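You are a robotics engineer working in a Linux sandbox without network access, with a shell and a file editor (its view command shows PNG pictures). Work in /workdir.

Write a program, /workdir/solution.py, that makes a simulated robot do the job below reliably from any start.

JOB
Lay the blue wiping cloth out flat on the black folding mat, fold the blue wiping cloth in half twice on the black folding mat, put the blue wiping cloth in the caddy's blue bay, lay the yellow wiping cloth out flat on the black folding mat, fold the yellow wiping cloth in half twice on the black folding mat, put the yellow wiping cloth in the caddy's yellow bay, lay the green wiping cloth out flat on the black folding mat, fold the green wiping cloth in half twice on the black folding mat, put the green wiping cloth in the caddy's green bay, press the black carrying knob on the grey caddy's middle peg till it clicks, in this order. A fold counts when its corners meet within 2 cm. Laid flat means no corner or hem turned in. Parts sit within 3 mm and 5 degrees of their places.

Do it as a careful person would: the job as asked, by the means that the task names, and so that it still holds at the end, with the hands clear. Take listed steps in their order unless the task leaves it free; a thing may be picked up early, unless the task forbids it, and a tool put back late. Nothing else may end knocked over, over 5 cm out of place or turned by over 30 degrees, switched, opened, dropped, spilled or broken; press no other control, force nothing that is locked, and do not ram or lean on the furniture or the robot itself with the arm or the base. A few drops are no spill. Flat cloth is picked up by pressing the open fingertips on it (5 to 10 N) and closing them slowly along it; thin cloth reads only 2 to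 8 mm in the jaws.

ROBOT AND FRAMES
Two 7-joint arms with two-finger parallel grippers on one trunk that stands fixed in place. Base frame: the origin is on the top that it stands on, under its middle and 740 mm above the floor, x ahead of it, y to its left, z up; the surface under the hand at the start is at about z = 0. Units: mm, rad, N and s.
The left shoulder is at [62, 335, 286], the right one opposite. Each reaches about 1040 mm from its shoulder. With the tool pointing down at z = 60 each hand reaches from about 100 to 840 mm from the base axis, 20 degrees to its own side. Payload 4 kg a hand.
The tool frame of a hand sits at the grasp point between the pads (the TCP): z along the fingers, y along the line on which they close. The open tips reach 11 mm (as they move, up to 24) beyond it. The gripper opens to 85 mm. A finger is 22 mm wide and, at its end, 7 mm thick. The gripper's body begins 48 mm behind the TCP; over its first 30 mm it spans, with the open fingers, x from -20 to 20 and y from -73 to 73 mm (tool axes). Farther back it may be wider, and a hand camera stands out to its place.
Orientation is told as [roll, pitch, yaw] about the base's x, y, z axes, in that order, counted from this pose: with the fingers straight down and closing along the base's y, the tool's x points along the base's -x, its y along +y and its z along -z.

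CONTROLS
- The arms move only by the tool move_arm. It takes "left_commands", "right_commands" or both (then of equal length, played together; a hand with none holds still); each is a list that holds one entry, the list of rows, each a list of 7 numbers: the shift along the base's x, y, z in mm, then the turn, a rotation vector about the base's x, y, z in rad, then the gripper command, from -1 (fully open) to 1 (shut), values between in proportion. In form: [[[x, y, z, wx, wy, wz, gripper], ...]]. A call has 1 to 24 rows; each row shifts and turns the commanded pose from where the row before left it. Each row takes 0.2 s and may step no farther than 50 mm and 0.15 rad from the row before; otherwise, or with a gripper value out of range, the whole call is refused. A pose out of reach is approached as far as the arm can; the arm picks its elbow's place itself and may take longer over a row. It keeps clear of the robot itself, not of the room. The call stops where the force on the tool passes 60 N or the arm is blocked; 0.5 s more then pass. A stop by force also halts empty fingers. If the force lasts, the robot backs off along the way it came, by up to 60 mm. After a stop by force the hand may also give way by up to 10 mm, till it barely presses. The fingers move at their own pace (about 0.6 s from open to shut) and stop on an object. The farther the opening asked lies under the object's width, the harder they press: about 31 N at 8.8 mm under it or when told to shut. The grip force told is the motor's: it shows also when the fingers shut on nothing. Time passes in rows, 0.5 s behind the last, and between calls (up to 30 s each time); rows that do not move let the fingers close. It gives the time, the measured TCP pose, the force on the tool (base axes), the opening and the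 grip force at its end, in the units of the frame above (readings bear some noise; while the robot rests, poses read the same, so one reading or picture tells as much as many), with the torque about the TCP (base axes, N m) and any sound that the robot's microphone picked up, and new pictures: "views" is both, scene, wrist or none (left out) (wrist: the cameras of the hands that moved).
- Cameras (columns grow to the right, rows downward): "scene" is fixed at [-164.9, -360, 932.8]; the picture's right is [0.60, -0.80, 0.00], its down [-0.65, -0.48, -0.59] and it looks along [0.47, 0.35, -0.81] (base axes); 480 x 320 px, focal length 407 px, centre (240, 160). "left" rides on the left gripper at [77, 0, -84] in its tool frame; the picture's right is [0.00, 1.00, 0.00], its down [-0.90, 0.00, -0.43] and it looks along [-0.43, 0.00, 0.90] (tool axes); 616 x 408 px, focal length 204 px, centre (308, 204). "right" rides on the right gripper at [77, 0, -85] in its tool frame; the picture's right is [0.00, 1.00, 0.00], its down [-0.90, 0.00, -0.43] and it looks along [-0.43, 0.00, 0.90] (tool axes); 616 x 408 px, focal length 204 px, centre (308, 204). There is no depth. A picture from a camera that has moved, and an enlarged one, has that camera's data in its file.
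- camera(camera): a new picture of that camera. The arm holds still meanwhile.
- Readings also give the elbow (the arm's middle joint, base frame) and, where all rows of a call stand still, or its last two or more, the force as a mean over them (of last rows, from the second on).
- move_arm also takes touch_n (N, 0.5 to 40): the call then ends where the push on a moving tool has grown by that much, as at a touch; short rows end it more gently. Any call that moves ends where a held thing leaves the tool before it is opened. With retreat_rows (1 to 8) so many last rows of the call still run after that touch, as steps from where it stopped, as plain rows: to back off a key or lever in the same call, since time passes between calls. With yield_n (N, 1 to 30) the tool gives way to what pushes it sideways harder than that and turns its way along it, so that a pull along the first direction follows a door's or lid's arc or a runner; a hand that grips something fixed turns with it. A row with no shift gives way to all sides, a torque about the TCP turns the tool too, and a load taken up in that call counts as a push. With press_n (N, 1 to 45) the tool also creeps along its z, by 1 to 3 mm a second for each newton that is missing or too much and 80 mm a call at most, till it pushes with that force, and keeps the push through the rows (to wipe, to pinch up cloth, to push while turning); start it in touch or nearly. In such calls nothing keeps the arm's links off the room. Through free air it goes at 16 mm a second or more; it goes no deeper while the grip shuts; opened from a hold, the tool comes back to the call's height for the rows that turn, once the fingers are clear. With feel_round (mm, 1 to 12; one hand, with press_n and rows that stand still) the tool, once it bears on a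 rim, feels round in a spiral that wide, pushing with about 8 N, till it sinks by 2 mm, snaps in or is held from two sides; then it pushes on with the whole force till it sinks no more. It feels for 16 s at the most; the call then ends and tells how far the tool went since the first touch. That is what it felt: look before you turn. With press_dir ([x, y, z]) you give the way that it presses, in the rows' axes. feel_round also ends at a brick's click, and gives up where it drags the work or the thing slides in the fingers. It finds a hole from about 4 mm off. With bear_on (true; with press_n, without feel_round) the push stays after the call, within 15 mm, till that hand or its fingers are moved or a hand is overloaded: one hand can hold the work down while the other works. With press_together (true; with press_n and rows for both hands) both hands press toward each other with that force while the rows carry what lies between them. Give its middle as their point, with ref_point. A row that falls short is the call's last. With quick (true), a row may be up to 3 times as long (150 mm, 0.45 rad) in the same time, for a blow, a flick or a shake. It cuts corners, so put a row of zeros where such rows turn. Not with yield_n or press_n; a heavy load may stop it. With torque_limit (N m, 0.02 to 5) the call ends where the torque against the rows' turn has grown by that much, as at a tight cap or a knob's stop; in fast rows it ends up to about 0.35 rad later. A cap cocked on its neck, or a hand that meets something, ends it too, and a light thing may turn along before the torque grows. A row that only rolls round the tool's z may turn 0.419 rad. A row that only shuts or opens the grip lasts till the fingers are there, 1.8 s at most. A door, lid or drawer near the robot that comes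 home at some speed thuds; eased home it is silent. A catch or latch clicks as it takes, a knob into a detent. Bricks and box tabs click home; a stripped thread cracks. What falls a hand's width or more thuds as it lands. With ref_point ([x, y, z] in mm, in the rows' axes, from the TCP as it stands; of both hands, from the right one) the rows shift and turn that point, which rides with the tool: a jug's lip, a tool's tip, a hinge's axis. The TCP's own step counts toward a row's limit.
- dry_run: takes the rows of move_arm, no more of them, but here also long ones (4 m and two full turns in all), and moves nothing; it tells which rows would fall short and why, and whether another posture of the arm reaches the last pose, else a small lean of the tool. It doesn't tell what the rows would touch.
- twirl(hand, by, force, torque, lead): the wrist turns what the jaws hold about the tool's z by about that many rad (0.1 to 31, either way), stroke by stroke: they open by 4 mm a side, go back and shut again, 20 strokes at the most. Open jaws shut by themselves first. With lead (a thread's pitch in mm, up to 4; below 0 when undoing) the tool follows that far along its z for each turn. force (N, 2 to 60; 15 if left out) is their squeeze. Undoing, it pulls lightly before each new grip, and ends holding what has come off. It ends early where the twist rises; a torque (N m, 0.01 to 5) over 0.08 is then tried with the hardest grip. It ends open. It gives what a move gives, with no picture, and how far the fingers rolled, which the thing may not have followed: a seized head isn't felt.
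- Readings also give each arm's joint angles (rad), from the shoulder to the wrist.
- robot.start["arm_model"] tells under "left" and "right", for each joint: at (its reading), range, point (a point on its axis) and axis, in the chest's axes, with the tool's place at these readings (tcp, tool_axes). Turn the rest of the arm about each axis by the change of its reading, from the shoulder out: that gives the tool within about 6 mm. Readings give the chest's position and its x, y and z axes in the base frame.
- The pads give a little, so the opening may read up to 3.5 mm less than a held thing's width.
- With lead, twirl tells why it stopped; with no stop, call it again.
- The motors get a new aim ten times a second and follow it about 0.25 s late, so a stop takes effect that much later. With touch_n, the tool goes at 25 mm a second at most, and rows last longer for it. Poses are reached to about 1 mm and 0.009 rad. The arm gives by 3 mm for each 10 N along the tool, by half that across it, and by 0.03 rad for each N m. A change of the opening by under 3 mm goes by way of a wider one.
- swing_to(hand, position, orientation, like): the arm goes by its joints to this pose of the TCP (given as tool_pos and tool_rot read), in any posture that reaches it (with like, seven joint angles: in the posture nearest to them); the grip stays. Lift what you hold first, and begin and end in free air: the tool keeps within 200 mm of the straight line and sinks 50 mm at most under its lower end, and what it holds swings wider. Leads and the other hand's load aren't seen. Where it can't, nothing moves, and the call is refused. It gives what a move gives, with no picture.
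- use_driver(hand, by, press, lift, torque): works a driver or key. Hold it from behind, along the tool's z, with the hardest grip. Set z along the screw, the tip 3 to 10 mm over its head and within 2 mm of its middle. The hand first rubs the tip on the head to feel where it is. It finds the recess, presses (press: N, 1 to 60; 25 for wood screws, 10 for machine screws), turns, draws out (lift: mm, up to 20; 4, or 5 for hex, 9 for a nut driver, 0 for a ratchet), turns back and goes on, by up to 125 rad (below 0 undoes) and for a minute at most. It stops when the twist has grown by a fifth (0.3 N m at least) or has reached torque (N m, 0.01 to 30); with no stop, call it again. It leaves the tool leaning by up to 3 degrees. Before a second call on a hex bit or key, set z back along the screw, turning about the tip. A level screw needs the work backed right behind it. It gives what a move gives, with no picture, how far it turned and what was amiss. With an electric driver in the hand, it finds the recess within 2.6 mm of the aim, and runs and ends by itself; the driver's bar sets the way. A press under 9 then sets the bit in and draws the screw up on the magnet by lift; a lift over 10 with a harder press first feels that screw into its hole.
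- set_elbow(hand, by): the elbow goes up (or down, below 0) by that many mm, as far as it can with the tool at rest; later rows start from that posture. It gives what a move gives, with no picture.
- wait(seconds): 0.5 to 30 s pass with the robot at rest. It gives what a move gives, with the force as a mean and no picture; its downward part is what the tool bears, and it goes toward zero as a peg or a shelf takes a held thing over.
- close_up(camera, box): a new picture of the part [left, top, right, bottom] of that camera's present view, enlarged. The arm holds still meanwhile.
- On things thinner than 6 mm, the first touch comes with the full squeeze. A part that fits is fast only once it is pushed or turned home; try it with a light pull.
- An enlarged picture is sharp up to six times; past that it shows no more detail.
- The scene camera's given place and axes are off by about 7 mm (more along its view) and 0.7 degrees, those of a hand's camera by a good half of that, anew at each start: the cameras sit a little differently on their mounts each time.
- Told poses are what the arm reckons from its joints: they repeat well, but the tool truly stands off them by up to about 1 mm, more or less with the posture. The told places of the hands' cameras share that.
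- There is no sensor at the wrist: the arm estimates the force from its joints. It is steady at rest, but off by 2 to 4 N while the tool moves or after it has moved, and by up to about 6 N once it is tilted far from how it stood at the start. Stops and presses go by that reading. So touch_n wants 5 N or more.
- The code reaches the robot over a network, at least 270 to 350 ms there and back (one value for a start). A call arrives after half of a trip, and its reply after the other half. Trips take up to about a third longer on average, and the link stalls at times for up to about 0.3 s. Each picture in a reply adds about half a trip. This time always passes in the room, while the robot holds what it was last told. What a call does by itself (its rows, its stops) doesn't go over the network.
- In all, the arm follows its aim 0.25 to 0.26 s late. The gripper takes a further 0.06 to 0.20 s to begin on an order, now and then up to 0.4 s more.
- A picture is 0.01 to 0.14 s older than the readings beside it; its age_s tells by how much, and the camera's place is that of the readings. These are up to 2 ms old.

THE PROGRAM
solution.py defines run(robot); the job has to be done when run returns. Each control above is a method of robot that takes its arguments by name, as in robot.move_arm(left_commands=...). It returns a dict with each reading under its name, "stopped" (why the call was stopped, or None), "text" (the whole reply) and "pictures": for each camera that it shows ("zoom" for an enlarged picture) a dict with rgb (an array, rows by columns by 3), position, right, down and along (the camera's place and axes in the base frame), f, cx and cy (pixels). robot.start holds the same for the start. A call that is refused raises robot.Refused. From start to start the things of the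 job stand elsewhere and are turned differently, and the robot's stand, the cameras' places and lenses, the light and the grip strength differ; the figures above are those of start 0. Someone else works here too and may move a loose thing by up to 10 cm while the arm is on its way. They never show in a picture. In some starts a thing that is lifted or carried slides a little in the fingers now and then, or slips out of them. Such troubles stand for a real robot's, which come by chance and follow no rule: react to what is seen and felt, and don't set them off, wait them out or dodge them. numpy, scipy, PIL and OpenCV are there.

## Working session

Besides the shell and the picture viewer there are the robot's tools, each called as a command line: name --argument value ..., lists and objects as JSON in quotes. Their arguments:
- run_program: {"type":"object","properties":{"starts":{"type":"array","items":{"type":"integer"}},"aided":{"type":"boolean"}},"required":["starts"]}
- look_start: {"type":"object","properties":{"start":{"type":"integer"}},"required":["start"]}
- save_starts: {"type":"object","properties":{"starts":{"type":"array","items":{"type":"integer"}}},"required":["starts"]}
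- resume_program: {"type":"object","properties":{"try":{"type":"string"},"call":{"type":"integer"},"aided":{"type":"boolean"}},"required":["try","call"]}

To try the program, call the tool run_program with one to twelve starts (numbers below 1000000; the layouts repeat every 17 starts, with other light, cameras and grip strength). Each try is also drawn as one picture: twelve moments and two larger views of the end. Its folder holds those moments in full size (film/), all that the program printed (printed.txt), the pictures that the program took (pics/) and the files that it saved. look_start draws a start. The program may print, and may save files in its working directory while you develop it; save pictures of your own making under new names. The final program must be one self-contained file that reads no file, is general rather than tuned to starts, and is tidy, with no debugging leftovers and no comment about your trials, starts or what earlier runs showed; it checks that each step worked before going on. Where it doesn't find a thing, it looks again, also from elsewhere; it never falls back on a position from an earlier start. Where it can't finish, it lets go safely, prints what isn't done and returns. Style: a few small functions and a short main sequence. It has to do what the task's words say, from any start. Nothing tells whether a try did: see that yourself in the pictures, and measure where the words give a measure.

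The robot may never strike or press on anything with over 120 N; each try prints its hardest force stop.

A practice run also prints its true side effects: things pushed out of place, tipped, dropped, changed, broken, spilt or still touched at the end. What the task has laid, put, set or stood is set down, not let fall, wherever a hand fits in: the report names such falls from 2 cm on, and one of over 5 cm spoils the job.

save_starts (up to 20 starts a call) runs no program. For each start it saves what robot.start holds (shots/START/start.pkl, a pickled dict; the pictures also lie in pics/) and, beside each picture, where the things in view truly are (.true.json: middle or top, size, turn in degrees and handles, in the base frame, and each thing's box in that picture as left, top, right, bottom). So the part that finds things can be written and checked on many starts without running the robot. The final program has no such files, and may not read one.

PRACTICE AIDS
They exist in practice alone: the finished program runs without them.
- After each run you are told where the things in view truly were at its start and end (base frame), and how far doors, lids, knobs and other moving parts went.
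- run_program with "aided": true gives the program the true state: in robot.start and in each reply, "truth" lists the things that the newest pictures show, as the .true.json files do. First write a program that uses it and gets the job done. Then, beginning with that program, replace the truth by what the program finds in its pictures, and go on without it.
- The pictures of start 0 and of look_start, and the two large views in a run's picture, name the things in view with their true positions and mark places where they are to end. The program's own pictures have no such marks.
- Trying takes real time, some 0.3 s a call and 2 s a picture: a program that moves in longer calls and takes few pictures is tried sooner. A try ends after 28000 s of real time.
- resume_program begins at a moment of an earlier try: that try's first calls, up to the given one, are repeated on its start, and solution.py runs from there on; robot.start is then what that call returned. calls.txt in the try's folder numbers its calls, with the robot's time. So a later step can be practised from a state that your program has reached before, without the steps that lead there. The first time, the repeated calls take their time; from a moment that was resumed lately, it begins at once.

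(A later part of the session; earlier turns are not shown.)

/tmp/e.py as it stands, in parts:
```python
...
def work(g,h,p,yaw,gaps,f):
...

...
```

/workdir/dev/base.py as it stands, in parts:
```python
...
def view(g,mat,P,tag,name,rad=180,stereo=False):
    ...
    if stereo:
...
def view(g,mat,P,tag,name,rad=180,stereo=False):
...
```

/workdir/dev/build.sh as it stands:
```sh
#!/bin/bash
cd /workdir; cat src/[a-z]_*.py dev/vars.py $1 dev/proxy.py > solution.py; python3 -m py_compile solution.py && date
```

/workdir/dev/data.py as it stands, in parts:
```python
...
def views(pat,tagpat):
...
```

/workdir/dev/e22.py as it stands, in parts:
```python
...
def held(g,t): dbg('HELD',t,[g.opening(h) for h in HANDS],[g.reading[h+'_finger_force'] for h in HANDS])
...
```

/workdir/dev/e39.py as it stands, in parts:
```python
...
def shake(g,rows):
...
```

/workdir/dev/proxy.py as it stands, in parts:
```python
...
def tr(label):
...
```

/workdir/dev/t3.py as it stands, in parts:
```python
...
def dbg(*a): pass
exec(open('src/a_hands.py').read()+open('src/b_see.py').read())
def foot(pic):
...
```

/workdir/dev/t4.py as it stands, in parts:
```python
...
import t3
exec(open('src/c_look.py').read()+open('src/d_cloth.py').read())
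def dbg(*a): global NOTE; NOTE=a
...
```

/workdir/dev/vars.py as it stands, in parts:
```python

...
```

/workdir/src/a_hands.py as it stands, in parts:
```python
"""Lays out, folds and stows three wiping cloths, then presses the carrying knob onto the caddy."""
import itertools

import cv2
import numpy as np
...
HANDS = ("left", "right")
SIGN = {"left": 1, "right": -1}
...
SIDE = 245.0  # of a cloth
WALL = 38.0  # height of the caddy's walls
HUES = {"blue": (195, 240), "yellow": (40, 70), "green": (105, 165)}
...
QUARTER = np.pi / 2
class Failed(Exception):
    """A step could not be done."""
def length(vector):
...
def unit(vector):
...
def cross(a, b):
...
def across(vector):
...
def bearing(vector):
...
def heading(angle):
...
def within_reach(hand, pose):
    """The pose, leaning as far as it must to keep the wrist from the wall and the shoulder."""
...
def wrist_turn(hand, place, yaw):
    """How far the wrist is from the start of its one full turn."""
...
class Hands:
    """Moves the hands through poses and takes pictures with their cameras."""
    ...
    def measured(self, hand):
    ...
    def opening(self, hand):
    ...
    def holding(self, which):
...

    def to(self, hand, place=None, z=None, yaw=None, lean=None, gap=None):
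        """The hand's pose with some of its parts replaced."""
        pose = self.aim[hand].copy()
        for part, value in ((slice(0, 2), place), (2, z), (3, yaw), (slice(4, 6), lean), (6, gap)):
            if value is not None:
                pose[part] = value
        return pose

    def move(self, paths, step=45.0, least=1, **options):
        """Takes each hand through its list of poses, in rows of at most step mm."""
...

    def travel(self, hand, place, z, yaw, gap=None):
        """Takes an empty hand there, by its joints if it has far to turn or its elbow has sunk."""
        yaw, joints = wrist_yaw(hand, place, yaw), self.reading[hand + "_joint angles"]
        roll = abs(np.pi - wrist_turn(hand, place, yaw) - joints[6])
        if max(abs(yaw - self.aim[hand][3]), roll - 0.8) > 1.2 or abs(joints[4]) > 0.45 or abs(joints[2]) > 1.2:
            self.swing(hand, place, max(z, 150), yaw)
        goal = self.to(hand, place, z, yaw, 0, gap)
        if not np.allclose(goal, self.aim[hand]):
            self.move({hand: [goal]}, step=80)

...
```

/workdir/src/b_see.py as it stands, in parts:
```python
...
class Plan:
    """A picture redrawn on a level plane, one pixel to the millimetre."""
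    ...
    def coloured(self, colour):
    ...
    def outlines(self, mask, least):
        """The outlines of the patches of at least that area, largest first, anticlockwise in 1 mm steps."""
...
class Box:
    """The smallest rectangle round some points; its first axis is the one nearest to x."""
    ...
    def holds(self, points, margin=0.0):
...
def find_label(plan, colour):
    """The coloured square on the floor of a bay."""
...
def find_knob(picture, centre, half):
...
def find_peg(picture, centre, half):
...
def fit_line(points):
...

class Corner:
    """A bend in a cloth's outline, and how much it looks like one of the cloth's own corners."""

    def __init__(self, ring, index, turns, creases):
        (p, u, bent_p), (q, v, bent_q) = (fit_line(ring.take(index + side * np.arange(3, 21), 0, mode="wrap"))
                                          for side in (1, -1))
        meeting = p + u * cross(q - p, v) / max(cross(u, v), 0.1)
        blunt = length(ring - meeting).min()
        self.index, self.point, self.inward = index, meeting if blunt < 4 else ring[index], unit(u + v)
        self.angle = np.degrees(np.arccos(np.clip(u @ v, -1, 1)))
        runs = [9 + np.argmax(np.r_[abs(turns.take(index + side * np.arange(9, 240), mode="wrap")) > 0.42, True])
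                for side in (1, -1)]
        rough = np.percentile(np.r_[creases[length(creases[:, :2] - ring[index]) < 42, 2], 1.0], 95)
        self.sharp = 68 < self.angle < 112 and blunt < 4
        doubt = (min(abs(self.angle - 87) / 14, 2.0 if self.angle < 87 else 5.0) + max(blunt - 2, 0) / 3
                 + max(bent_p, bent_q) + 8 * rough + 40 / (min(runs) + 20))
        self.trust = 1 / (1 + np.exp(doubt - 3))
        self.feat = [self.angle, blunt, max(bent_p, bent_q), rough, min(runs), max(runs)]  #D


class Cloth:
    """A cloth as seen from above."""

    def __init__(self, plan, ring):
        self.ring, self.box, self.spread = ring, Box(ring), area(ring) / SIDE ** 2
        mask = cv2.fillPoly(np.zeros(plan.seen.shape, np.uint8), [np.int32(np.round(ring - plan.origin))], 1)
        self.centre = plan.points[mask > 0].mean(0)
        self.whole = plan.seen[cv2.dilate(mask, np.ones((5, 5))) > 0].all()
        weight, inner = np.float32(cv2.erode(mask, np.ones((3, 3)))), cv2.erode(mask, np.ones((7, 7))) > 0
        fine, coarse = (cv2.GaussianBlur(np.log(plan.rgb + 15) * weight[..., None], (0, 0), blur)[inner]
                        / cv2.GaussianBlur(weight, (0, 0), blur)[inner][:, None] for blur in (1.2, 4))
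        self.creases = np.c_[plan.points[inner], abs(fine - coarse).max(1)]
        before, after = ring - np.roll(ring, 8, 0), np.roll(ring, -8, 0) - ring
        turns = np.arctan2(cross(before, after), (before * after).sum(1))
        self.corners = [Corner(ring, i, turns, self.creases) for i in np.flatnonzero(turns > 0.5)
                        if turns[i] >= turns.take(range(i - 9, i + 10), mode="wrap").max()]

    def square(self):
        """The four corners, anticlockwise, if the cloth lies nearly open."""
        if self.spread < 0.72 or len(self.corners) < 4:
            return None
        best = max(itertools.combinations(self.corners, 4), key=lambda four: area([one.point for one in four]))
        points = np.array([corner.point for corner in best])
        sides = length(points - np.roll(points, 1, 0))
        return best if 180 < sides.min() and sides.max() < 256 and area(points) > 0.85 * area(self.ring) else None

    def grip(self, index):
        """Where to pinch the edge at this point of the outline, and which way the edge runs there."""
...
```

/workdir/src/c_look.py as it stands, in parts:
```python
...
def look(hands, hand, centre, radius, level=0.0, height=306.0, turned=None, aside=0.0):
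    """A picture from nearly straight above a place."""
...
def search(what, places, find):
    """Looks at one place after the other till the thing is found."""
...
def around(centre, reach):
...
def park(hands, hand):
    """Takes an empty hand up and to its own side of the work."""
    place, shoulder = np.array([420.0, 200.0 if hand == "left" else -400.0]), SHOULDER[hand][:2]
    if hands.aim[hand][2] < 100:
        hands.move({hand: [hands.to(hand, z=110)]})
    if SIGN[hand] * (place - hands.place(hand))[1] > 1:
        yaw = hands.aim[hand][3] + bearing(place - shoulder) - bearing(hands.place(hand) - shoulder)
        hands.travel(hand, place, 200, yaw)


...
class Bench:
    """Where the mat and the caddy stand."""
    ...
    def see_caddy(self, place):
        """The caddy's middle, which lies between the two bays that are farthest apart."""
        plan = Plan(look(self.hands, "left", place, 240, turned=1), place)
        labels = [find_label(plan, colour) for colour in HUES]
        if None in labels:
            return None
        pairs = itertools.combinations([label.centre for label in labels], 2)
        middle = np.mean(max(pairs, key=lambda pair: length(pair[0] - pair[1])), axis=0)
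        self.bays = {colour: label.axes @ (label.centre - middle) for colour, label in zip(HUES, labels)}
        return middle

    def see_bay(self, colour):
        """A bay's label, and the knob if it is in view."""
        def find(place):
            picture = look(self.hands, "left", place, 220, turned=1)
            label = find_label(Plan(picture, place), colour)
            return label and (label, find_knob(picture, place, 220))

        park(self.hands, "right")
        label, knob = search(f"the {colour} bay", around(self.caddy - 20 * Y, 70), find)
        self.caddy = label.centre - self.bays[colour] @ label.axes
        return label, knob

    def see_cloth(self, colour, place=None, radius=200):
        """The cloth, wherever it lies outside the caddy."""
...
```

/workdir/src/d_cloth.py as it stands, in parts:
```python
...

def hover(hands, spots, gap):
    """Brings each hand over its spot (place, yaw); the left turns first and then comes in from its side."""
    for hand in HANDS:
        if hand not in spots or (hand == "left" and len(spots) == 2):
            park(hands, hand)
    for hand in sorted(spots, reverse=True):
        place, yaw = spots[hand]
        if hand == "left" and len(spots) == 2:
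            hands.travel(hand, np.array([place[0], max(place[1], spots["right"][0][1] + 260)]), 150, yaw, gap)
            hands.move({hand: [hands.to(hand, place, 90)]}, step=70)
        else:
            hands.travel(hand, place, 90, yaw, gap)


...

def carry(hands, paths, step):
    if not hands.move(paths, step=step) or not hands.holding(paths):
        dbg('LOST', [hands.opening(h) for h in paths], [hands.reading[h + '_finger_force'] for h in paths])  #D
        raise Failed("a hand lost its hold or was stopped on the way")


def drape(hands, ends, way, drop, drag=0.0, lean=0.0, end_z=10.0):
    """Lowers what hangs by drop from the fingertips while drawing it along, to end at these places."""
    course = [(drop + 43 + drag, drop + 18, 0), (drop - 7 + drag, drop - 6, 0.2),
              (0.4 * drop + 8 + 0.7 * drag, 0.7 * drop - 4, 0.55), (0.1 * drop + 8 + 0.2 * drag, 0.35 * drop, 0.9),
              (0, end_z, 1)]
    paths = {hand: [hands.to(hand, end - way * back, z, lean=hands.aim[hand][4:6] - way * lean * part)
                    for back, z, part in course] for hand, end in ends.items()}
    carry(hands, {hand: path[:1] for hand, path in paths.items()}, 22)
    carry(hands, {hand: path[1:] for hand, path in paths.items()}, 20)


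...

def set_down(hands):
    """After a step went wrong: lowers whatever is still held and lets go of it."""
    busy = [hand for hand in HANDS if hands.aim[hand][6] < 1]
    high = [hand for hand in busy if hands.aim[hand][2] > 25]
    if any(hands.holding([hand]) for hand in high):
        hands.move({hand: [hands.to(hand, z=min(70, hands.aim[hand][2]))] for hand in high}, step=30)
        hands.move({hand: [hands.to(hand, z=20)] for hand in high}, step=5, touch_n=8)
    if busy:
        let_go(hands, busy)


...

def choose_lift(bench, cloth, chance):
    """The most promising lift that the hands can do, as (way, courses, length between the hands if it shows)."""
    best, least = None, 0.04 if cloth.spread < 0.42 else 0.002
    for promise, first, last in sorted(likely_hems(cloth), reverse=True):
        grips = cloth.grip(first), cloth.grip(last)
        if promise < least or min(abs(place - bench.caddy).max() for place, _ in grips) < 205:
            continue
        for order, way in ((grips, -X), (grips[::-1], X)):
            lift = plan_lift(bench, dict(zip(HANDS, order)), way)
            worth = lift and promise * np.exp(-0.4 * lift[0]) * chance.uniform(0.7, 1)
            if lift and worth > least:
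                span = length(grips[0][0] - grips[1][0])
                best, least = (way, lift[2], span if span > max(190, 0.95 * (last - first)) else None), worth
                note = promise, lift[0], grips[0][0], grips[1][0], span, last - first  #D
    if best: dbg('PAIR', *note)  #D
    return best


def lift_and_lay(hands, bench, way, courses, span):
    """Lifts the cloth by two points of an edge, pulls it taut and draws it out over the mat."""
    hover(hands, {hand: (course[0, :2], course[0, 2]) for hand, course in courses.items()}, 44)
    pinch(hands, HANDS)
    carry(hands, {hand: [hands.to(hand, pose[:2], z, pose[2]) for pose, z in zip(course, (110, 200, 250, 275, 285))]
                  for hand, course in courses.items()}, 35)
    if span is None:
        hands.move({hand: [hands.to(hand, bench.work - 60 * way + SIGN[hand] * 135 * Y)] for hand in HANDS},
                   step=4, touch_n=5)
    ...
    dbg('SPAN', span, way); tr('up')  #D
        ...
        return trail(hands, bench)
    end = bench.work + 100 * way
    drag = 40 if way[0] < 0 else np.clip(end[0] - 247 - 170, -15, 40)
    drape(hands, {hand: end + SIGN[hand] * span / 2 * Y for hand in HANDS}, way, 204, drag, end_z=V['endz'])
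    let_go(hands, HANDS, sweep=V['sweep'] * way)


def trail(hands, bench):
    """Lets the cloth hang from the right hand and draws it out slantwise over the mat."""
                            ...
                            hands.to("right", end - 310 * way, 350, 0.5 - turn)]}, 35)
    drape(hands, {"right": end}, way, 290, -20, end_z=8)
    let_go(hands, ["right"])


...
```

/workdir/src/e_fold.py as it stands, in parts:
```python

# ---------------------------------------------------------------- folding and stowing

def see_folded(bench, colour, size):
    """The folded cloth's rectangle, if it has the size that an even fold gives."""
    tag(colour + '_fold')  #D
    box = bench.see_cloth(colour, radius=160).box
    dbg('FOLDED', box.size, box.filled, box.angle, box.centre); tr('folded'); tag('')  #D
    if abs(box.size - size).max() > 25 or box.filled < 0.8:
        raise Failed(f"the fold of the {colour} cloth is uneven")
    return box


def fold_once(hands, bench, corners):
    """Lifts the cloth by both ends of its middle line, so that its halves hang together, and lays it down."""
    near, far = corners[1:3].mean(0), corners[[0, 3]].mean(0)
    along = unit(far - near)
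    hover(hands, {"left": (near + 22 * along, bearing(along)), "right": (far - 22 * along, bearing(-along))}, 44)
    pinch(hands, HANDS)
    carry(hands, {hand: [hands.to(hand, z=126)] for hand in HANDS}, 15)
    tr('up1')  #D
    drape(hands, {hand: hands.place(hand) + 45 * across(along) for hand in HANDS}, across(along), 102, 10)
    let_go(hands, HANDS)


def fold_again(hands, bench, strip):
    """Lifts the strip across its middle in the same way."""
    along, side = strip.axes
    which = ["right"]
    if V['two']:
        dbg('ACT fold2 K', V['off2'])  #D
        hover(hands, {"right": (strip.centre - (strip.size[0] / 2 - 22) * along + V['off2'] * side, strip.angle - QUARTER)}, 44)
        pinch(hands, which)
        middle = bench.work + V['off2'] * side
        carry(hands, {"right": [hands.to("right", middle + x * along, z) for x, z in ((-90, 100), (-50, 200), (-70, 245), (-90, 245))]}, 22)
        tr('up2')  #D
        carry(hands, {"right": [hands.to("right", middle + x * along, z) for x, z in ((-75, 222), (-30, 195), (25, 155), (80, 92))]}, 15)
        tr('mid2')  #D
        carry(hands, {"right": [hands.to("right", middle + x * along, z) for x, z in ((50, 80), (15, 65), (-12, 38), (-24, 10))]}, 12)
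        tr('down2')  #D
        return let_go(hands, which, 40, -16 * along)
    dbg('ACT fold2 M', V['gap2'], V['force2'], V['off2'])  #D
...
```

View /workdir/v/a.png

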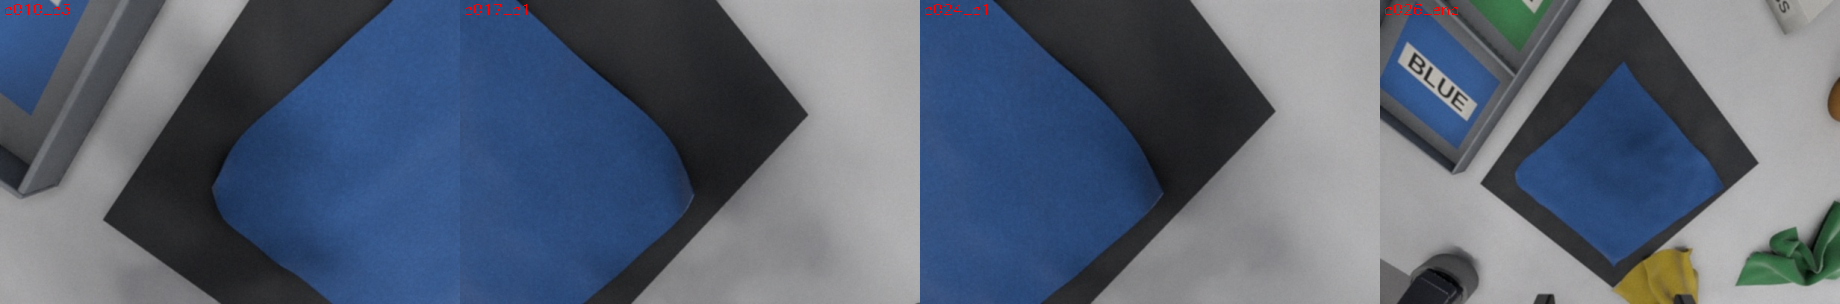

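```bash
cd /workdir
python3 - <<'E'
import re
def sub(f,a,b):
    s=open(f).read(); assert s.count(a)==1,(f,a,s.count(a)); open(f,'w').write(s.replace(a,b))
def cut(f,a,b,new):
    s=open(f).read(); i=s.index(a); j=s.index(b,i) if b else len(s); open(f,'w').write(s[:i]+new+s[j:])
A,B,C,D,E=['src/'+n for n in ('a_hands.py','b_see.py','c_look.py','d_cloth.py','e_fold.py')]
sub(A,'def travel(self, hand, place, z, yaw, gap=None):\n        """Takes an empty hand there,','def travel(self, hand, place, z, yaw, gap=None, lean=0):\n        """Takes a hand there,')
sub(A,'goal = self.to(hand, place, z, yaw, 0, gap)','goal = self.to(hand, place, z, yaw, lean, gap)')
cut(B,'class Corner:','class Cloth:','''def meeting_point(ring, index, offsets):
    """Where the outline's stretches on both sides of a point would meet, their directions, and how bent they are."""
    (p, u, bent_p), (q, v, bent_q) = (fit_line(ring.take(index + side * offsets, 0, mode="wrap")) for side in (1, -1))
    return p + u * cross(q - p, v) / max(cross(u, v), 0.1), u, v, max(bent_p, bent_q)


class Corner:
    """A bend in a cloth's outline, and how much it looks like one of the cloth's own corners."""

    def __init__(self, cloth, index, turns):
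        ring = cloth.ring
        meeting, u, v, bent = meeting_point(ring, index, np.arange(3, 21))
        blunt, angle = length(ring - meeting).min(), np.degrees(np.arccos(np.clip(u @ v, -1, 1)))
        self.index, self.point = index, meeting if blunt < 4 else ring[index]
        runs = [9 + np.argmax(np.r_[abs(turns.take(index + side * np.arange(9, 240), mode="wrap")) > 0.42, True])
                for side in (1, -1)]
        doubt = (min(abs(angle - 87) / 14, 2.0 if angle < 87 else 5.0) + max(blunt - 2, 0) / 3 + bent
                 + 8 * cloth.roughness(ring[index], 42) + 40 / (min(runs) + 20))
        self.trust = 1 / (1 + np.exp(doubt - 3))
        ideal, u, v, _ = meeting_point(ring, index, np.arange(45, 100))
        self.inward, near = unit(u + v), ring.take(index + np.arange(-60, 61), 0, mode="wrap")
        depths = (near - ideal) @ self.inward
        self.missing = depths.min()
        self.sharp = 68 < angle < 112 and blunt < 4 and self.missing < 11
        front = near[depths < self.missing + 7].mean(0)
        self.front = self.point if self.sharp else front - ((front - ideal) @ self.inward - self.missing) * self.inward
        self.ideal = self.point if self.sharp else ideal
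        self.feat = [angle, blunt, self.missing, length(ideal - self.point)]  #D


''')
sub(B,'Corner(ring, i, turns, self.creases)','Corner(self, i, turns)')
sub(B,'''    def square(self):''','''    def roughness(self, place, radius):
        near = self.creases[length(self.creases[:, :2] - place) < radius, 2]
        return np.percentile(np.r_[near, 1.0], 95)

    def dent(self, corners):
        """The deepest dent in the hems between these corners, as (depth, point, inward)."""
        dents = []
        for first, last in zip(corners, corners[1:] + corners[:1]):
            hem = np.roll(self.ring, -first.index, 0)[4:(last.index - first.index) % len(self.ring) - 3]
            inward = across(unit(last.point - first.point))
            for reach in (18, 30):
                depths = (hem[reach:-reach] - (hem[:-2 * reach] + hem[2 * reach:]) / 2) @ inward
                dents.append((depths.max(), hem[reach + depths.argmax()], inward))
        return max(dents, key=lambda dent: dent[0])

    def square(self):''')
sub(B,'return best if 180','return list(best) if 180')
sub(C,'''        hands.move({hand: [hands.to(hand, z=110)]})
''','''        hands.move({hand: [hands.to(hand, z=110)]})
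    if length(hands.place("left") - hands.place("right")) < 190:
        hands.move({hand: [hands.to(hand, hands.place(hand) + 130 * SIGN[hand] * Y)]})
''')
sub(C,'''    def see_bay(self, colour):
        """A bay's label, and the knob if it is in view."""
        def find(place):
            picture = look(self.hands, "left", place, 220, turned=1)
            label = find_label(Plan(picture, place), colour)
            return label and (label, find_knob(picture, place, 220))

        park(self.hands, "right")
        label, knob = search(f"the {colour} bay", around(self.caddy - 20 * Y, 70), find)
        self.caddy = label.centre - self.bays[colour] @ label.axes
        return label, knob
''','''    def see_bay(self, colour, places, height=306.0):
        """A bay's label, which also tells where the caddy stands by now."""
        label = search(f"the {colour} bay", places, lambda place: find_label(
            Plan(look(self.hands, "left", place, 220, height=height, turned=1), place), colour))
        self.caddy, self.axes = label.centre - self.bays[colour] @ label.axes, label.axes
        return label

    def see_knob(self):
        """The knob, found from afar and then measured from near by."""
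        def find(place):
            rough = find_knob(look(self.hands, "left", place, 230, turned=1), place, 230)
            return None if rough is None else find_knob(look(self.hands, "left", rough, 55, 51, 150, 1), rough, 55)

        park(self.hands, "right")
        return search("the knob", around(self.caddy + 40 * X, 120), find)

    def see_peg(self):
        self.caddy = search("the peg", around(self.caddy, 70), lambda place: find_peg(
            look(self.hands, "left", place, 50, WALL, 130, 1), place, 50))
        return self.caddy
''')
sub(C,'''        return middle
''','''        self.axes = labels[0].axes
        return middle
''')
cut(D,'def hover(','def carry(','''def hover(hands, spots, gap, lean=np.zeros(2)):
    """Brings each hand over its spot (place, yaw); the left turns first and then comes in from its side."""
    for hand in HANDS:
        if hand not in spots or (hand == "left" and len(spots) == 2):
            park(hands, hand)
    for hand in sorted(spots, reverse=True):
        place, yaw = spots[hand]
        if hand == "left" and len(spots) == 2:
            hands.travel(hand, np.array([place[0], max(place[1], spots["right"][0][1] + 260)]), 150, yaw, gap, -lean)
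            hands.move({hand: [hands.to(hand, place, 90)]})
        else:
            hands.travel(hand, place, 90, yaw, gap, lean)


def closing_yaw(hand, place, way):
    """The handier of the two yaws at which the fingers close along that way."""
    return min(bearing(across(way)), bearing(-across(way)), key=lambda yaw: abs(wrist_turn(hand, place, yaw) - 2.8))


def knead(hands, which, gaps, z=4.0, drift=np.zeros(2)):
    """Presses the fingertips on what lies under them and takes them slowly through these gaps."""
    hands.move({hand: [hands.to(hand, z=z + 20), hands.to(hand, z=z)] for hand in which}, step=35, least=2)
    steps = [hands.aim[which[0]][6]] * 2
    for gap in gaps + 2 * gaps[-1:]:
        steps += [*np.linspace(steps[-1], gap, round(abs(gap - steps[-1]) / 7) + 1)[1:], gap]
    shortening = 13.5 * (np.array(steps) / 85) ** 2.7
    heights = z - np.maximum(shortening - shortening[0], 0)
    hands.move({hand: [hands.to(hand, hands.place(hand) + gap * drift + row % 2 * 1.5 * heading(hands.aim[hand][3]),
                                heights[row], gap=gap) for row, gap in enumerate(steps)] for hand in which}, press_n=7)


def pinch(hands, which, z=4.0):
    knead(hands, which, [0], z)
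    dbg('PINCHED', [hands.opening(h) for h in which], [hands.reading[h + '_finger_force'] for h in which])  #D
    if not hands.holding(which):
        raise Failed("the fingers did not get the cloth")


''')
cut(D,'def drape(','def set_down(','''def drape(hands, ends, way, drop, drag, end_z=10.0):
    """Lowers what hangs by drop from the fingertips while drawing it along, to end at these places."""
    course = [(drop + 43 + drag, drop + 18), (drop - 7 + drag, drop - 6), (0.4 * drop + 8 + 0.7 * drag, 0.7 * drop - 4),
              (0.1 * drop + 8 + 0.2 * drag, 0.35 * drop), (0, end_z)]
    paths = {hand: [hands.to(hand, end - way * back, z) for back, z in course] for hand, end in ends.items()}
    carry(hands, {hand: path[:1] for hand, path in paths.items()}, 22)
    carry(hands, {hand: path[1:] for hand, path in paths.items()}, 20)


def let_go(hands, which, gap=44):
    """Opens the fingers and takes them up."""
    hands.move({hand: [hands.to(hand, z=hands.aim[hand][2] + up, gap=gap) for up in (2, 30, 100)] for hand in which},
               least=3)


''')
sub(D,'def choose_lift(bench, cloth, chance):','def choose_lift(bench, cloth, held_last, chance):')
sub(D,'''    best, least = None, 0.04 if cloth.spread < 0.42 else 0.002
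''','''    best, least = None, 0.015 if cloth.spread < 0.42 and len(held_last) != 1 else 0.0005
''')
sub(D,'''        grips = cloth.grip(first), cloth.grip(last)
''','''        grips = cloth.grip(first), cloth.grip(last)
        promise *= (1, 0.6, 0.05)[sum(any(length(place - old) < 55 for old in held_last) for place, _ in grips)]
''')
sub(D,'''    end = bench.work + 100 * way
''','''    if V['shake']:  #D
        shake(hands)
    end = bench.work + 100 * way
''')
sub(D,"204, drag, end_z=V['endz'])\n    let_go(hands, HANDS, sweep=V['sweep'] * way)","204, drag, V['endz'])\n    let_go(hands, HANDS)\n    return [hands.place(hand) for hand in HANDS]")
sub(D,'def lift_and_lay(','''def shake(hands):
    swings = (50, -50, 50, -50, 50, -50, 50, -50, -50, 50, 50, 0, 0, 0, 0, 0)
    carry(hands, {hand: [hands.to(hand, hands.place(hand) + swing * X) for swing in swings] for hand in HANDS}, 125)


def lift_and_lay(''')
sub(D,'pulls it taut and draws it out over the mat."""','draws it out over the mat and tells where it let go."""')
cut(D,'    drape(hands, {"right": end}, way, 290',None,'''    drape(hands, {"right": end}, way, 290, -20, 8)
    let_go(hands, ["right"])
    return [end]


def draw_onto_mat(hands, bench, cloth, chance):
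    """Takes the cloth by one corner; slides it onto the mat, or lays it anew if it is there already."""
    toward = np.zeros(2) if bench.mat.holds(cloth.centre, -20) else unit(bench.work - cloth.centre)

    def promise(choice):
        place, way = cloth.grip(choice[1])
        lean = within_reach("right", np.r_[place, 0, 0, 0, 0, 0])[4:6]
        awkward = 6 * abs(cross(way, lean)) + length(lean) + 3 * (abs(place - bench.caddy).max() < 205)
        return choice[0] + (place - cloth.centre) @ toward / 150 - awkward + chance.uniform(0, 0.3)

    choices = [(corner.trust, corner.index + side) for corner in cloth.corners for side in (21, -21)]
    place, way = cloth.grip(max(choices + [(0.1, index) for index in range(0, len(cloth.ring), 30)], key=promise)[1])
    hover(hands, {"right": (place, closing_yaw("right", place, across(way)))}, 44)
    pinch(hands, ["right"], 3)
    if not toward.any():
        return trail(hands, bench)
    end = bench.work + 105 * toward
    yaw = np.clip(hands.aim["right"][3], -5, -0.3)
    carry(hands, {"right": [hands.to("right", place + 20 * toward, V['low']), hands.to("right", end - 20 * toward, V['low'], yaw),
                            hands.to("right", end, 12, yaw)]}, 25)
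    let_go(hands, ["right"])
    return [end]


def smooth(hands, corners, goals):
    """Presses on the tips of two opposite corners with the shut fingers and strokes them to their places."""
    pairs = dict(zip(HANDS, sorted(zip(corners, goals), key=lambda pair: -pair[1][1])))
    hover(hands, {hand: (corner.front + V['tip'] * corner.inward, SIGN[hand] * QUARTER)
                  for hand, (corner, _) in pairs.items()}, 0)
    hands.move({hand: [hands.to(hand, z=25), hands.to(hand, z=5)] for hand in HANDS}, step=35, least=2)
    hands.move({hand: [hands.to(hand), hands.to(hand, hands.place(hand) + goal - corner.ideal - corner.inward)]
                for hand, (corner, goal) in pairs.items()}, step=8, least=3, press_n=6)
    hands.move({hand: [hands.to(hand, z=110)] for hand in HANDS})


def open_flap(hands, bench, fold, inward, depth, on_top):
    """Opens a corner or hem that is turned in along a fold, and presses it flat.

    A flap on top is swept out by one finger while the other pins the cloth. One underneath is scooped up,
    and stays behind when the fingers open again."""
    hand, depth = "left" if fold[1] > bench.work[1] + 60 else "right", np.clip(depth, 14, 30)
    yaw = closing_yaw(hand, fold, inward)
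    if on_top:
        hover(hands, {hand: (fold + (depth + 20) * inward, yaw)}, 0, -0.05 * inward)
        knead(hands, [hand], [min(2 * depth + 28, 80)], drift=-inward / 2)
    else:
        hover(hands, {hand: (fold + (depth / 2 - 6) * inward, yaw)}, depth + 18)
        knead(hands, [hand], [8, depth + 22])
    hands.move({hand: [hands.to(hand, z=30)] + [hands.to(hand, fold, z, gap=0) for z in (30, 30, 1, 1, 60)]}, least=2)


class Square:
    """A cloth that lies nearly open: its corners, matched to their places on the mat."""

    def __init__(self, bench, cloth, corners):
        self.goals = bench.work + SIDE / 2 * np.array([[1, 1], [-1, 1], [-1, -1], [1, -1]]) @ bench.mat.axes
        self.corners = min((corners[k:] + corners[:k] for k in range(4)),
                           key=lambda order: length([corner.ideal for corner in order] - self.goals).sum())
        self.points = points = np.array([corner.ideal for corner in self.corners])
        self.dent = cloth.dent(corners)
        sides, diagonals = length(points - np.roll(points, 1, 0)), length(points[:2] - points[2:])
        self.misses = length(points - self.goals).reshape(2, 2).sum(0) - diagonals
        self.placed = (sides.min() > SIDE - 9 and diagonals.min() > 1.414 * SIDE - 10 and abs(cloth.box.angle) < 0.15
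                       and bench.mat.holds(cloth.ring, -4).all() and all(corner.sharp for corner in corners))
        self.flat = self.placed and cloth.spread > 0.96 and self.dent[0] < 6
        dbg('SQUARE', sum(c.sharp for c in corners), sides, diagonals, length(points - self.goals), cloth.spread, cloth.creases[:, 2].max(), 'dent', self.dent[0], [c.feat for c in self.corners])  #D


def touch_up(hands, bench, cloth, square, done, chance):
    """Does the next thing that a nearly open cloth needs; done lists what has been done to it so far."""
    def last(slot):
        return next((deed for deed, slots in done[::-1] if slot in slots), None)

    flaps = [([slot], corner.front, corner.inward, corner.missing) for slot, corner in enumerate(square.corners)
             if not corner.sharp and (last(slot) == "smoothed" or (not last(slot) and corner.missing > 12))]
    if square.placed and square.dent[0] >= 6 and done and done[-1][0] == "smoothed":
        flaps.append(([], *square.dent[1:], 20))
    if flaps:
        slots, fold, inward, depth = flaps[0]
        on_top = chance.random() < (0.8 if cloth.roughness(fold, max(depth, 14) + 8) > 0.065 else 0.2)
        done.append(("opened", slots))
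        dbg('ACT', 'top' if on_top else 'under', *slots, depth, cloth.roughness(fold, max(depth, 14) + 8))  #D
        return open_flap(hands, bench, fold, inward, depth, on_top)
    first = max((0, 1), key=lambda k: square.misses[k] + 25 * [last(k), last(k + 2)].count("opened")
                - 200 * (done[-1:] == [("smoothed", [k, k + 2])]))
    done.append(("smoothed", [first, first + 2]))
    dbg('ACT smooth', first, V['tip'])  #D
    smooth(hands, square.corners[first::2], square.goals[first::2])


def lay_flat(hands, bench, colour, chance):
    """Works on the cloth till it lies flat and square on the mat, and returns its corners."""
    done, held_last = [], []
    for _ in range(V['rounds']):
        tag(colour + '_see', colour)  #D
        cloth = bench.see_cloth(colour)
        corners = cloth.square()
        tr('see'); vary_lay(); tag('')  #D
        square = corners and Square(bench, cloth, corners)
        if square and square.flat:
            return square.points
        try:
            if square and len(done) < 10 and max(corner.missing for corner in corners) < 38:
                touch_up(hands, bench, cloth, square, done, chance)
                continue
            done = []
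            lift = bench.mat.holds(cloth.centre, 10) and choose_lift(bench, cloth, held_last, chance)
            dbg('ACT', *(('lift', V['endz'], V['shake']) if lift else ('draw', V['low'])))  #D
            held_last = lift_and_lay(hands, bench, *lift) if lift else draw_onto_mat(hands, bench, cloth, chance)
        except (Failed, hands.robot.Refused) as trouble:
            dbg('FAILED', trouble)  #D
            set_down(hands)
    raise Failed(f"the {colour} cloth would not lie flat")
''')
open(E,'w').write('''

# ---------------------------------------------------------------- folding and stowing

def see_folded(bench, colour, size):
    """The folded cloth's rectangle, if it has the size that an even fold gives."""
    tag(colour + '_fold')  #D
    box = bench.see_cloth(colour, radius=160).box
    dbg('FOLDED', box.size, box.filled, box.angle, box.centre); tr('folded'); tag('')  #D
    if abs(box.size - size).max() > 18 or box.filled < 0.88:
        raise Failed(f"a fold of the {colour} cloth is uneven")
    return box


def fold(hands, spots, way, lean=np.zeros(2)):
    """Lifts the cloth by both ends of a middle line, so that its halves hang together, and lays it down."""
    hover(hands, spots, 44, lean)
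    pinch(hands, HANDS)
    carry(hands, {hand: [hands.to(hand, z=126)] for hand in HANDS}, 15)
    tr('up'); peek(hands)  #D
    drape(hands, {hand: hands.place(hand) + 45 * way for hand in HANDS}, way, 102, V['drag'])
    let_go(hands, HANDS)


def fold_twice(hands, bench, colour, corners):
    near, far = corners[1:3].mean(0), corners[[0, 3]].mean(0)
    along = unit(far - near)
    dbg('ACT fold', V['drag'], V['half'])  #D
    fold(hands, {"left": (near + 22 * along, bearing(along)), "right": (far - 22 * along, bearing(-along))},
         across(along))
    strip = see_folded(bench, colour, (SIDE + 4, SIDE / 2))
    along, side = strip.axes
    fold(hands, {hand: (strip.centre + SIGN[hand] * V['half'] * side, bearing(-SIGN[hand] * side)) for hand in HANDS},
         along, 0.145 * side)
    return see_folded(bench, colour, (SIDE / 2, SIDE / 2))


def stow(hands, bench, colour, pack, label):
    """Takes the folded cloth by the loop of its last fold and draws it over the bay's wall into the bay."""
    def at(place, z, **more):
        return hands.to("left", place, z, **more)

    along = pack.axes[0]
    loop = pack.centre + (pack.size[0] / 2 - V['bite']) * along
    dbg('ACT stow', V['bite'], V['z3'])  #D
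    hover(hands, {"left": (loop, pack.angle + QUARTER)}, 34)
    hands.move({"left": [at(loop, 35), at(loop, V['z3']), at(loop, V['z3'], gap=0)]}, least=3)
    dbg('PINCHED', hands.opening('left'), hands.reading['left_finger_force'], hands.reading['left_contact_force'])  #D
    carry(hands, {"left": [at(loop - 25 * along, 70), at(loop - 70 * along, 165)]}, 20)
    tr('up3')  #D
    before = label.centre - 110 * label.axes[0]
    carry(hands, {"left": [at(before, 165)]}, 30)
    tag(colour + '_held')  #D
    label = bench.see_bay(colour, around(before, -90), 165)
    tag('')  #D
    course = ((-104, 160), (-102, 147), (-55, 98), (-5, 60), (30, 32), (50, 12))
    path = [at(label.centre + x * label.axes[0], z, yaw=label.angle + QUARTER) for x, z in course]
    carry(hands, {"left": path[:1]}, 15)
    carry(hands, {"left": path[1:]}, 15)
    let_go(hands, ["left"], 20)
    return label


def check_stowed(hands, colour, label):
    """The folded cloth must cover the label, lettering and all, and stand out little beyond it."""
    tag(colour + '_bay')  #D
    plan = Plan(look(hands, "left", label.centre, 130, height=240, turned=1), label.centre, 130, z=10)
    mask = plan.coloured(colour)
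    rings, covered = plan.outlines(mask, 5000), mask[label.holds(plan.points, -8)].mean()
    tr('bay'); tag('')  #D
    if rings: dbg('STOWED', Box(rings[0]).size, Box(rings[0]).filled, Box(rings[0]).centre - label.centre, covered, Cloth(plan, rings[0]).roughness(label.centre, 90))  #D
    if not (rings and covered > 0.97 and label.holds(rings[0], 22).all() and Box(rings[0]).size.max() < 142):
        raise Failed(f"the {colour} cloth does not lie folded in its bay")


def take_from_caddy(hands, bench, colour, chance):
    """Brings a cloth that lies badly in or on the caddy back to the mat."""
    park(hands, "right")
    for _ in range(5):
        tag(colour + '_back')  #D
        plan = Plan(look(hands, "left", bench.caddy, 200, turned=1), bench.caddy, 170, z=10)
        tag('')  #D
        mask, local = plan.coloured(colour), (plan.points - bench.caddy) @ bench.axes.T
        off_label = abs(local - bench.bays[colour]).max(2)
        strays = mask & (off_label > 68)
        if strays.sum() < 900 and mask[off_label < 52].mean() < 0.93:
            return
        room = np.minimum(cv2.distanceTransform(np.uint8(mask), cv2.DIST_L2, 3), 22) ** 4 * (1 + 4 * strays)
        room = np.float64(room * (abs(abs(local) - 82) < (48, 60)).all(2)).ravel() + 1e-9
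        place = chance.choice(plan.points.reshape(-1, 2), p=room / room.sum())
        try:
            hover(hands, {"left": (place, QUARTER)}, 44)
            hands.move({"left": [hands.to("left", z=5)]}, step=5, touch_n=6)
            pinch(hands, ["left"], hands.aim["left"][2])
            carry(hands, {"left": [hands.to("left", z=290), hands.to("left", bench.work - 100 * X, 290)]}, 30)
            drape(hands, {"left": bench.work + 60 * X}, X, 170, 0, 20)
        except Failed:
            pass
        set_down(hands)


def put_away(hands, bench, colour, chance):
    """Lays one cloth flat, folds it and stows it, beginning anew if a step goes wrong."""
    for _ in range(V['tries']):
        try:
            corners = lay_flat(hands, bench, colour, chance)
            vary_fold()  #D
            fold_twice(hands, bench, colour, corners)
            label = clear_bay(hands, bench, colour)
            pack = see_folded(bench, colour, (SIDE / 2, SIDE / 2))
            return check_stowed(hands, colour, stow(hands, bench, colour, pack, label))
        except (Failed, hands.robot.Refused) as trouble:
            dbg('FAILED', trouble)  #D
            reason = trouble
            set_down(hands)
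            take_from_caddy(hands, bench, colour, chance)
    raise Failed(reason)
''')
open('src/f_knob.py','w').write('''

# ---------------------------------------------------------------- the knob

def over_knob(hands, place, z, gap):
    """The left hand's pose for a knob at that place; it leans so that the elbow keeps off the room's wall."""
    return hands.to("left", place + 2 * Y, z, QUARTER, 0.27 * Y, gap)


def has_knob(hands):
    return 31 < hands.opening("left") < 39


def pick_knob(hands, bench):
    for _ in range(4):
        tag('knob', 'black carry')  #D
        knob = bench.see_knob()
        dbg('KNOB', knob); tr('knob'); tag('')  #D
        hands.move({"left": [over_knob(hands, knob, z, 56) for z in (100, 62)]})
        if hands.move({"left": [over_knob(hands, knob, 40, 56)]}, step=5, touch_n=10) or hands.aim["left"][2] < 44:
            hands.move({"left": [hands.to("left", gap=0)]}, least=3)
            hands.move({"left": [hands.to("left", z=110)]}, step=25)
            if has_knob(hands):
                return
        let_go(hands, ["left"], 56)
    raise Failed("the knob could not be picked up")


def lower_knob(hands, place, above, lowest):
    """Brings the knob over a place and down till it bears on something; tells whether it is still held."""
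    hands.move({"left": [over_knob(hands, place, z, 0) for z in (110, above)]}, step=25)
    hands.move({"left": [hands.to("left", z=lowest)]}, step=3, touch_n=6)
    return has_knob(hands)


def stand_knob_aside(hands, bench):
    """Stands the held knob in the bay that has no label."""
    lower_knob(hands, bench.caddy - sum(bench.bays.values()) @ bench.axes, 55, 36)
    let_go(hands, ["left"], 56)


def clear_bay(hands, bench, colour):
    """Finds a bay, and takes the knob out of it if it stands there."""
    for _ in range(4):
        tag('bay')  #D
        knob = bench.see_knob()
        if abs(bench.axes @ (knob - bench.caddy) - bench.bays[colour]).max() > 82:
            return bench.see_bay(colour, around(bench.caddy - 20 * Y, 70))
        pick_knob(hands, bench)
        stand_knob_aside(hands, bench)
        tag('', colour)  #D
    raise Failed(f"the knob is in the {colour} bay")


def press_knob_on(hands, bench):
    """Sets the knob on the peg and presses till the click is heard."""
    for _ in range(5):
        pick_knob(hands, bench)
        tag('peg')  #D
        peg = bench.see_peg()
        dbg('PEG', peg); tag('')  #D
        if lower_knob(hands, peg, 100, 66):
            for options in ({"press_n": 25, "feel_round": 6}, {"press_n": 40, "feel_round": 9}):
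                hands.move({"left": [hands.measured("left")]}, least=3, press_dir=[0, 0, -1], **options)
                tr('felt')  #D
                if hands.clicked():
                    return let_go(hands, ["left"], 60)
        hands.move({"left": [hands.to("left", z=110)]}, step=5)
        if has_knob(hands):
            stand_knob_aside(hands, bench)
    raise Failed("the knob did not click onto the peg")


# ---------------------------------------------------------------- the job

def run(robot):
    hands, chance = Hands(robot), np.random.default_rng(0)
    to_do = [f"folding and stowing the {colour} cloth" for colour in HUES] + ["pressing the knob on"]
    try:
        bench = Bench(hands)
        for colour in V['colours']:
            put_away(hands, bench, colour, chance)
            to_do.pop(0)
        press_knob_on(hands, bench)
        dbg('DONE'); tag('final'); look(hands, "left", bench.caddy, 190, turned=1)  #D
    except (Failed, robot.Refused) as trouble:
        print(f"Stopped: {trouble}. Not done: {', '.join(to_do)}.")
        set_down(hands)
''')
sub(A,'''    def to(self''','''    def clicked(self):
        return bool(re.search(r"heard:.*(snap|click)", self.reading["text"]))

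    def to(self''')
sub(A,'import itertools\n','import itertools\nimport re\n')
open('dev/vars.py','w').write('''
V = dict(colours=['blue', 'yellow', 'green'], rounds=45, tries=5, tmax=1500)
def _pick(*a): return a[_RNG.integers(len(a))]
def peek(hands):
    for h in HANDS: tag('peek' + h[0]); hands.picture(h, hands.measured(h)[:3] - [0, 0, 70], 60); tag('')
def vary_lay():
    if _ST['t'] > V['tmax']: raise TimeoutError
    V['tip'] = _pick(9, 13); V['endz'] = _pick(10, 18); V['shake'] = _pick(0, 1); V['low'] = _pick(25, 60)
def vary_fold():
    V['drag'] = _pick(20, 35); V['half'] = 46; V['bite'] = 14; V['z3'] = 10
''')
E
dev/build.sh; grep -h 'heard' runs/022*/log.txt | sort | uniq -c; grep -n 'def grip' -A4 src/b_see.py; python3 - <<'E'
import sys; sys.path.insert(0,'dev')
from t3 import *
for d,n,tag,pic,T in views('runs/036*','end'):
    r=[x for x in pickle.load(open(d+'/log.pkl','rb')) if x[0]==n][0][2]
    e=eval(re.search(r'CALIB right (.*)',open('runs/034_start7/log.txt').read()).group(1))[2:]
    pic['position']=pic['position']-Rotation.from_euler('xyz',r['right_tool_rot']).apply(e)
    p=Plan(pic,np.array([360.,-90]),130); b=Box(p.outlines(p.coloured('blue'),2000)[0]); print(b.centre,b.size,b.filled)
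E
```

```text
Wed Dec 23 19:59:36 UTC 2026
      6    TEXT heard: snap
194:    def grip(self, index):
195-        """Where to pinch the edge at this point of the outline, and which way the edge runs there."""
196-        middle, way, _ = fit_line(self.ring.take(range(index - 11, index + 12), 0, mode="wrap"))
197-        return middle + 18 * across(way), wayTraceback (most recent call last):
  File "<stdin>", line 6, in <module>
KeyError: 'right_tool_rot'
```

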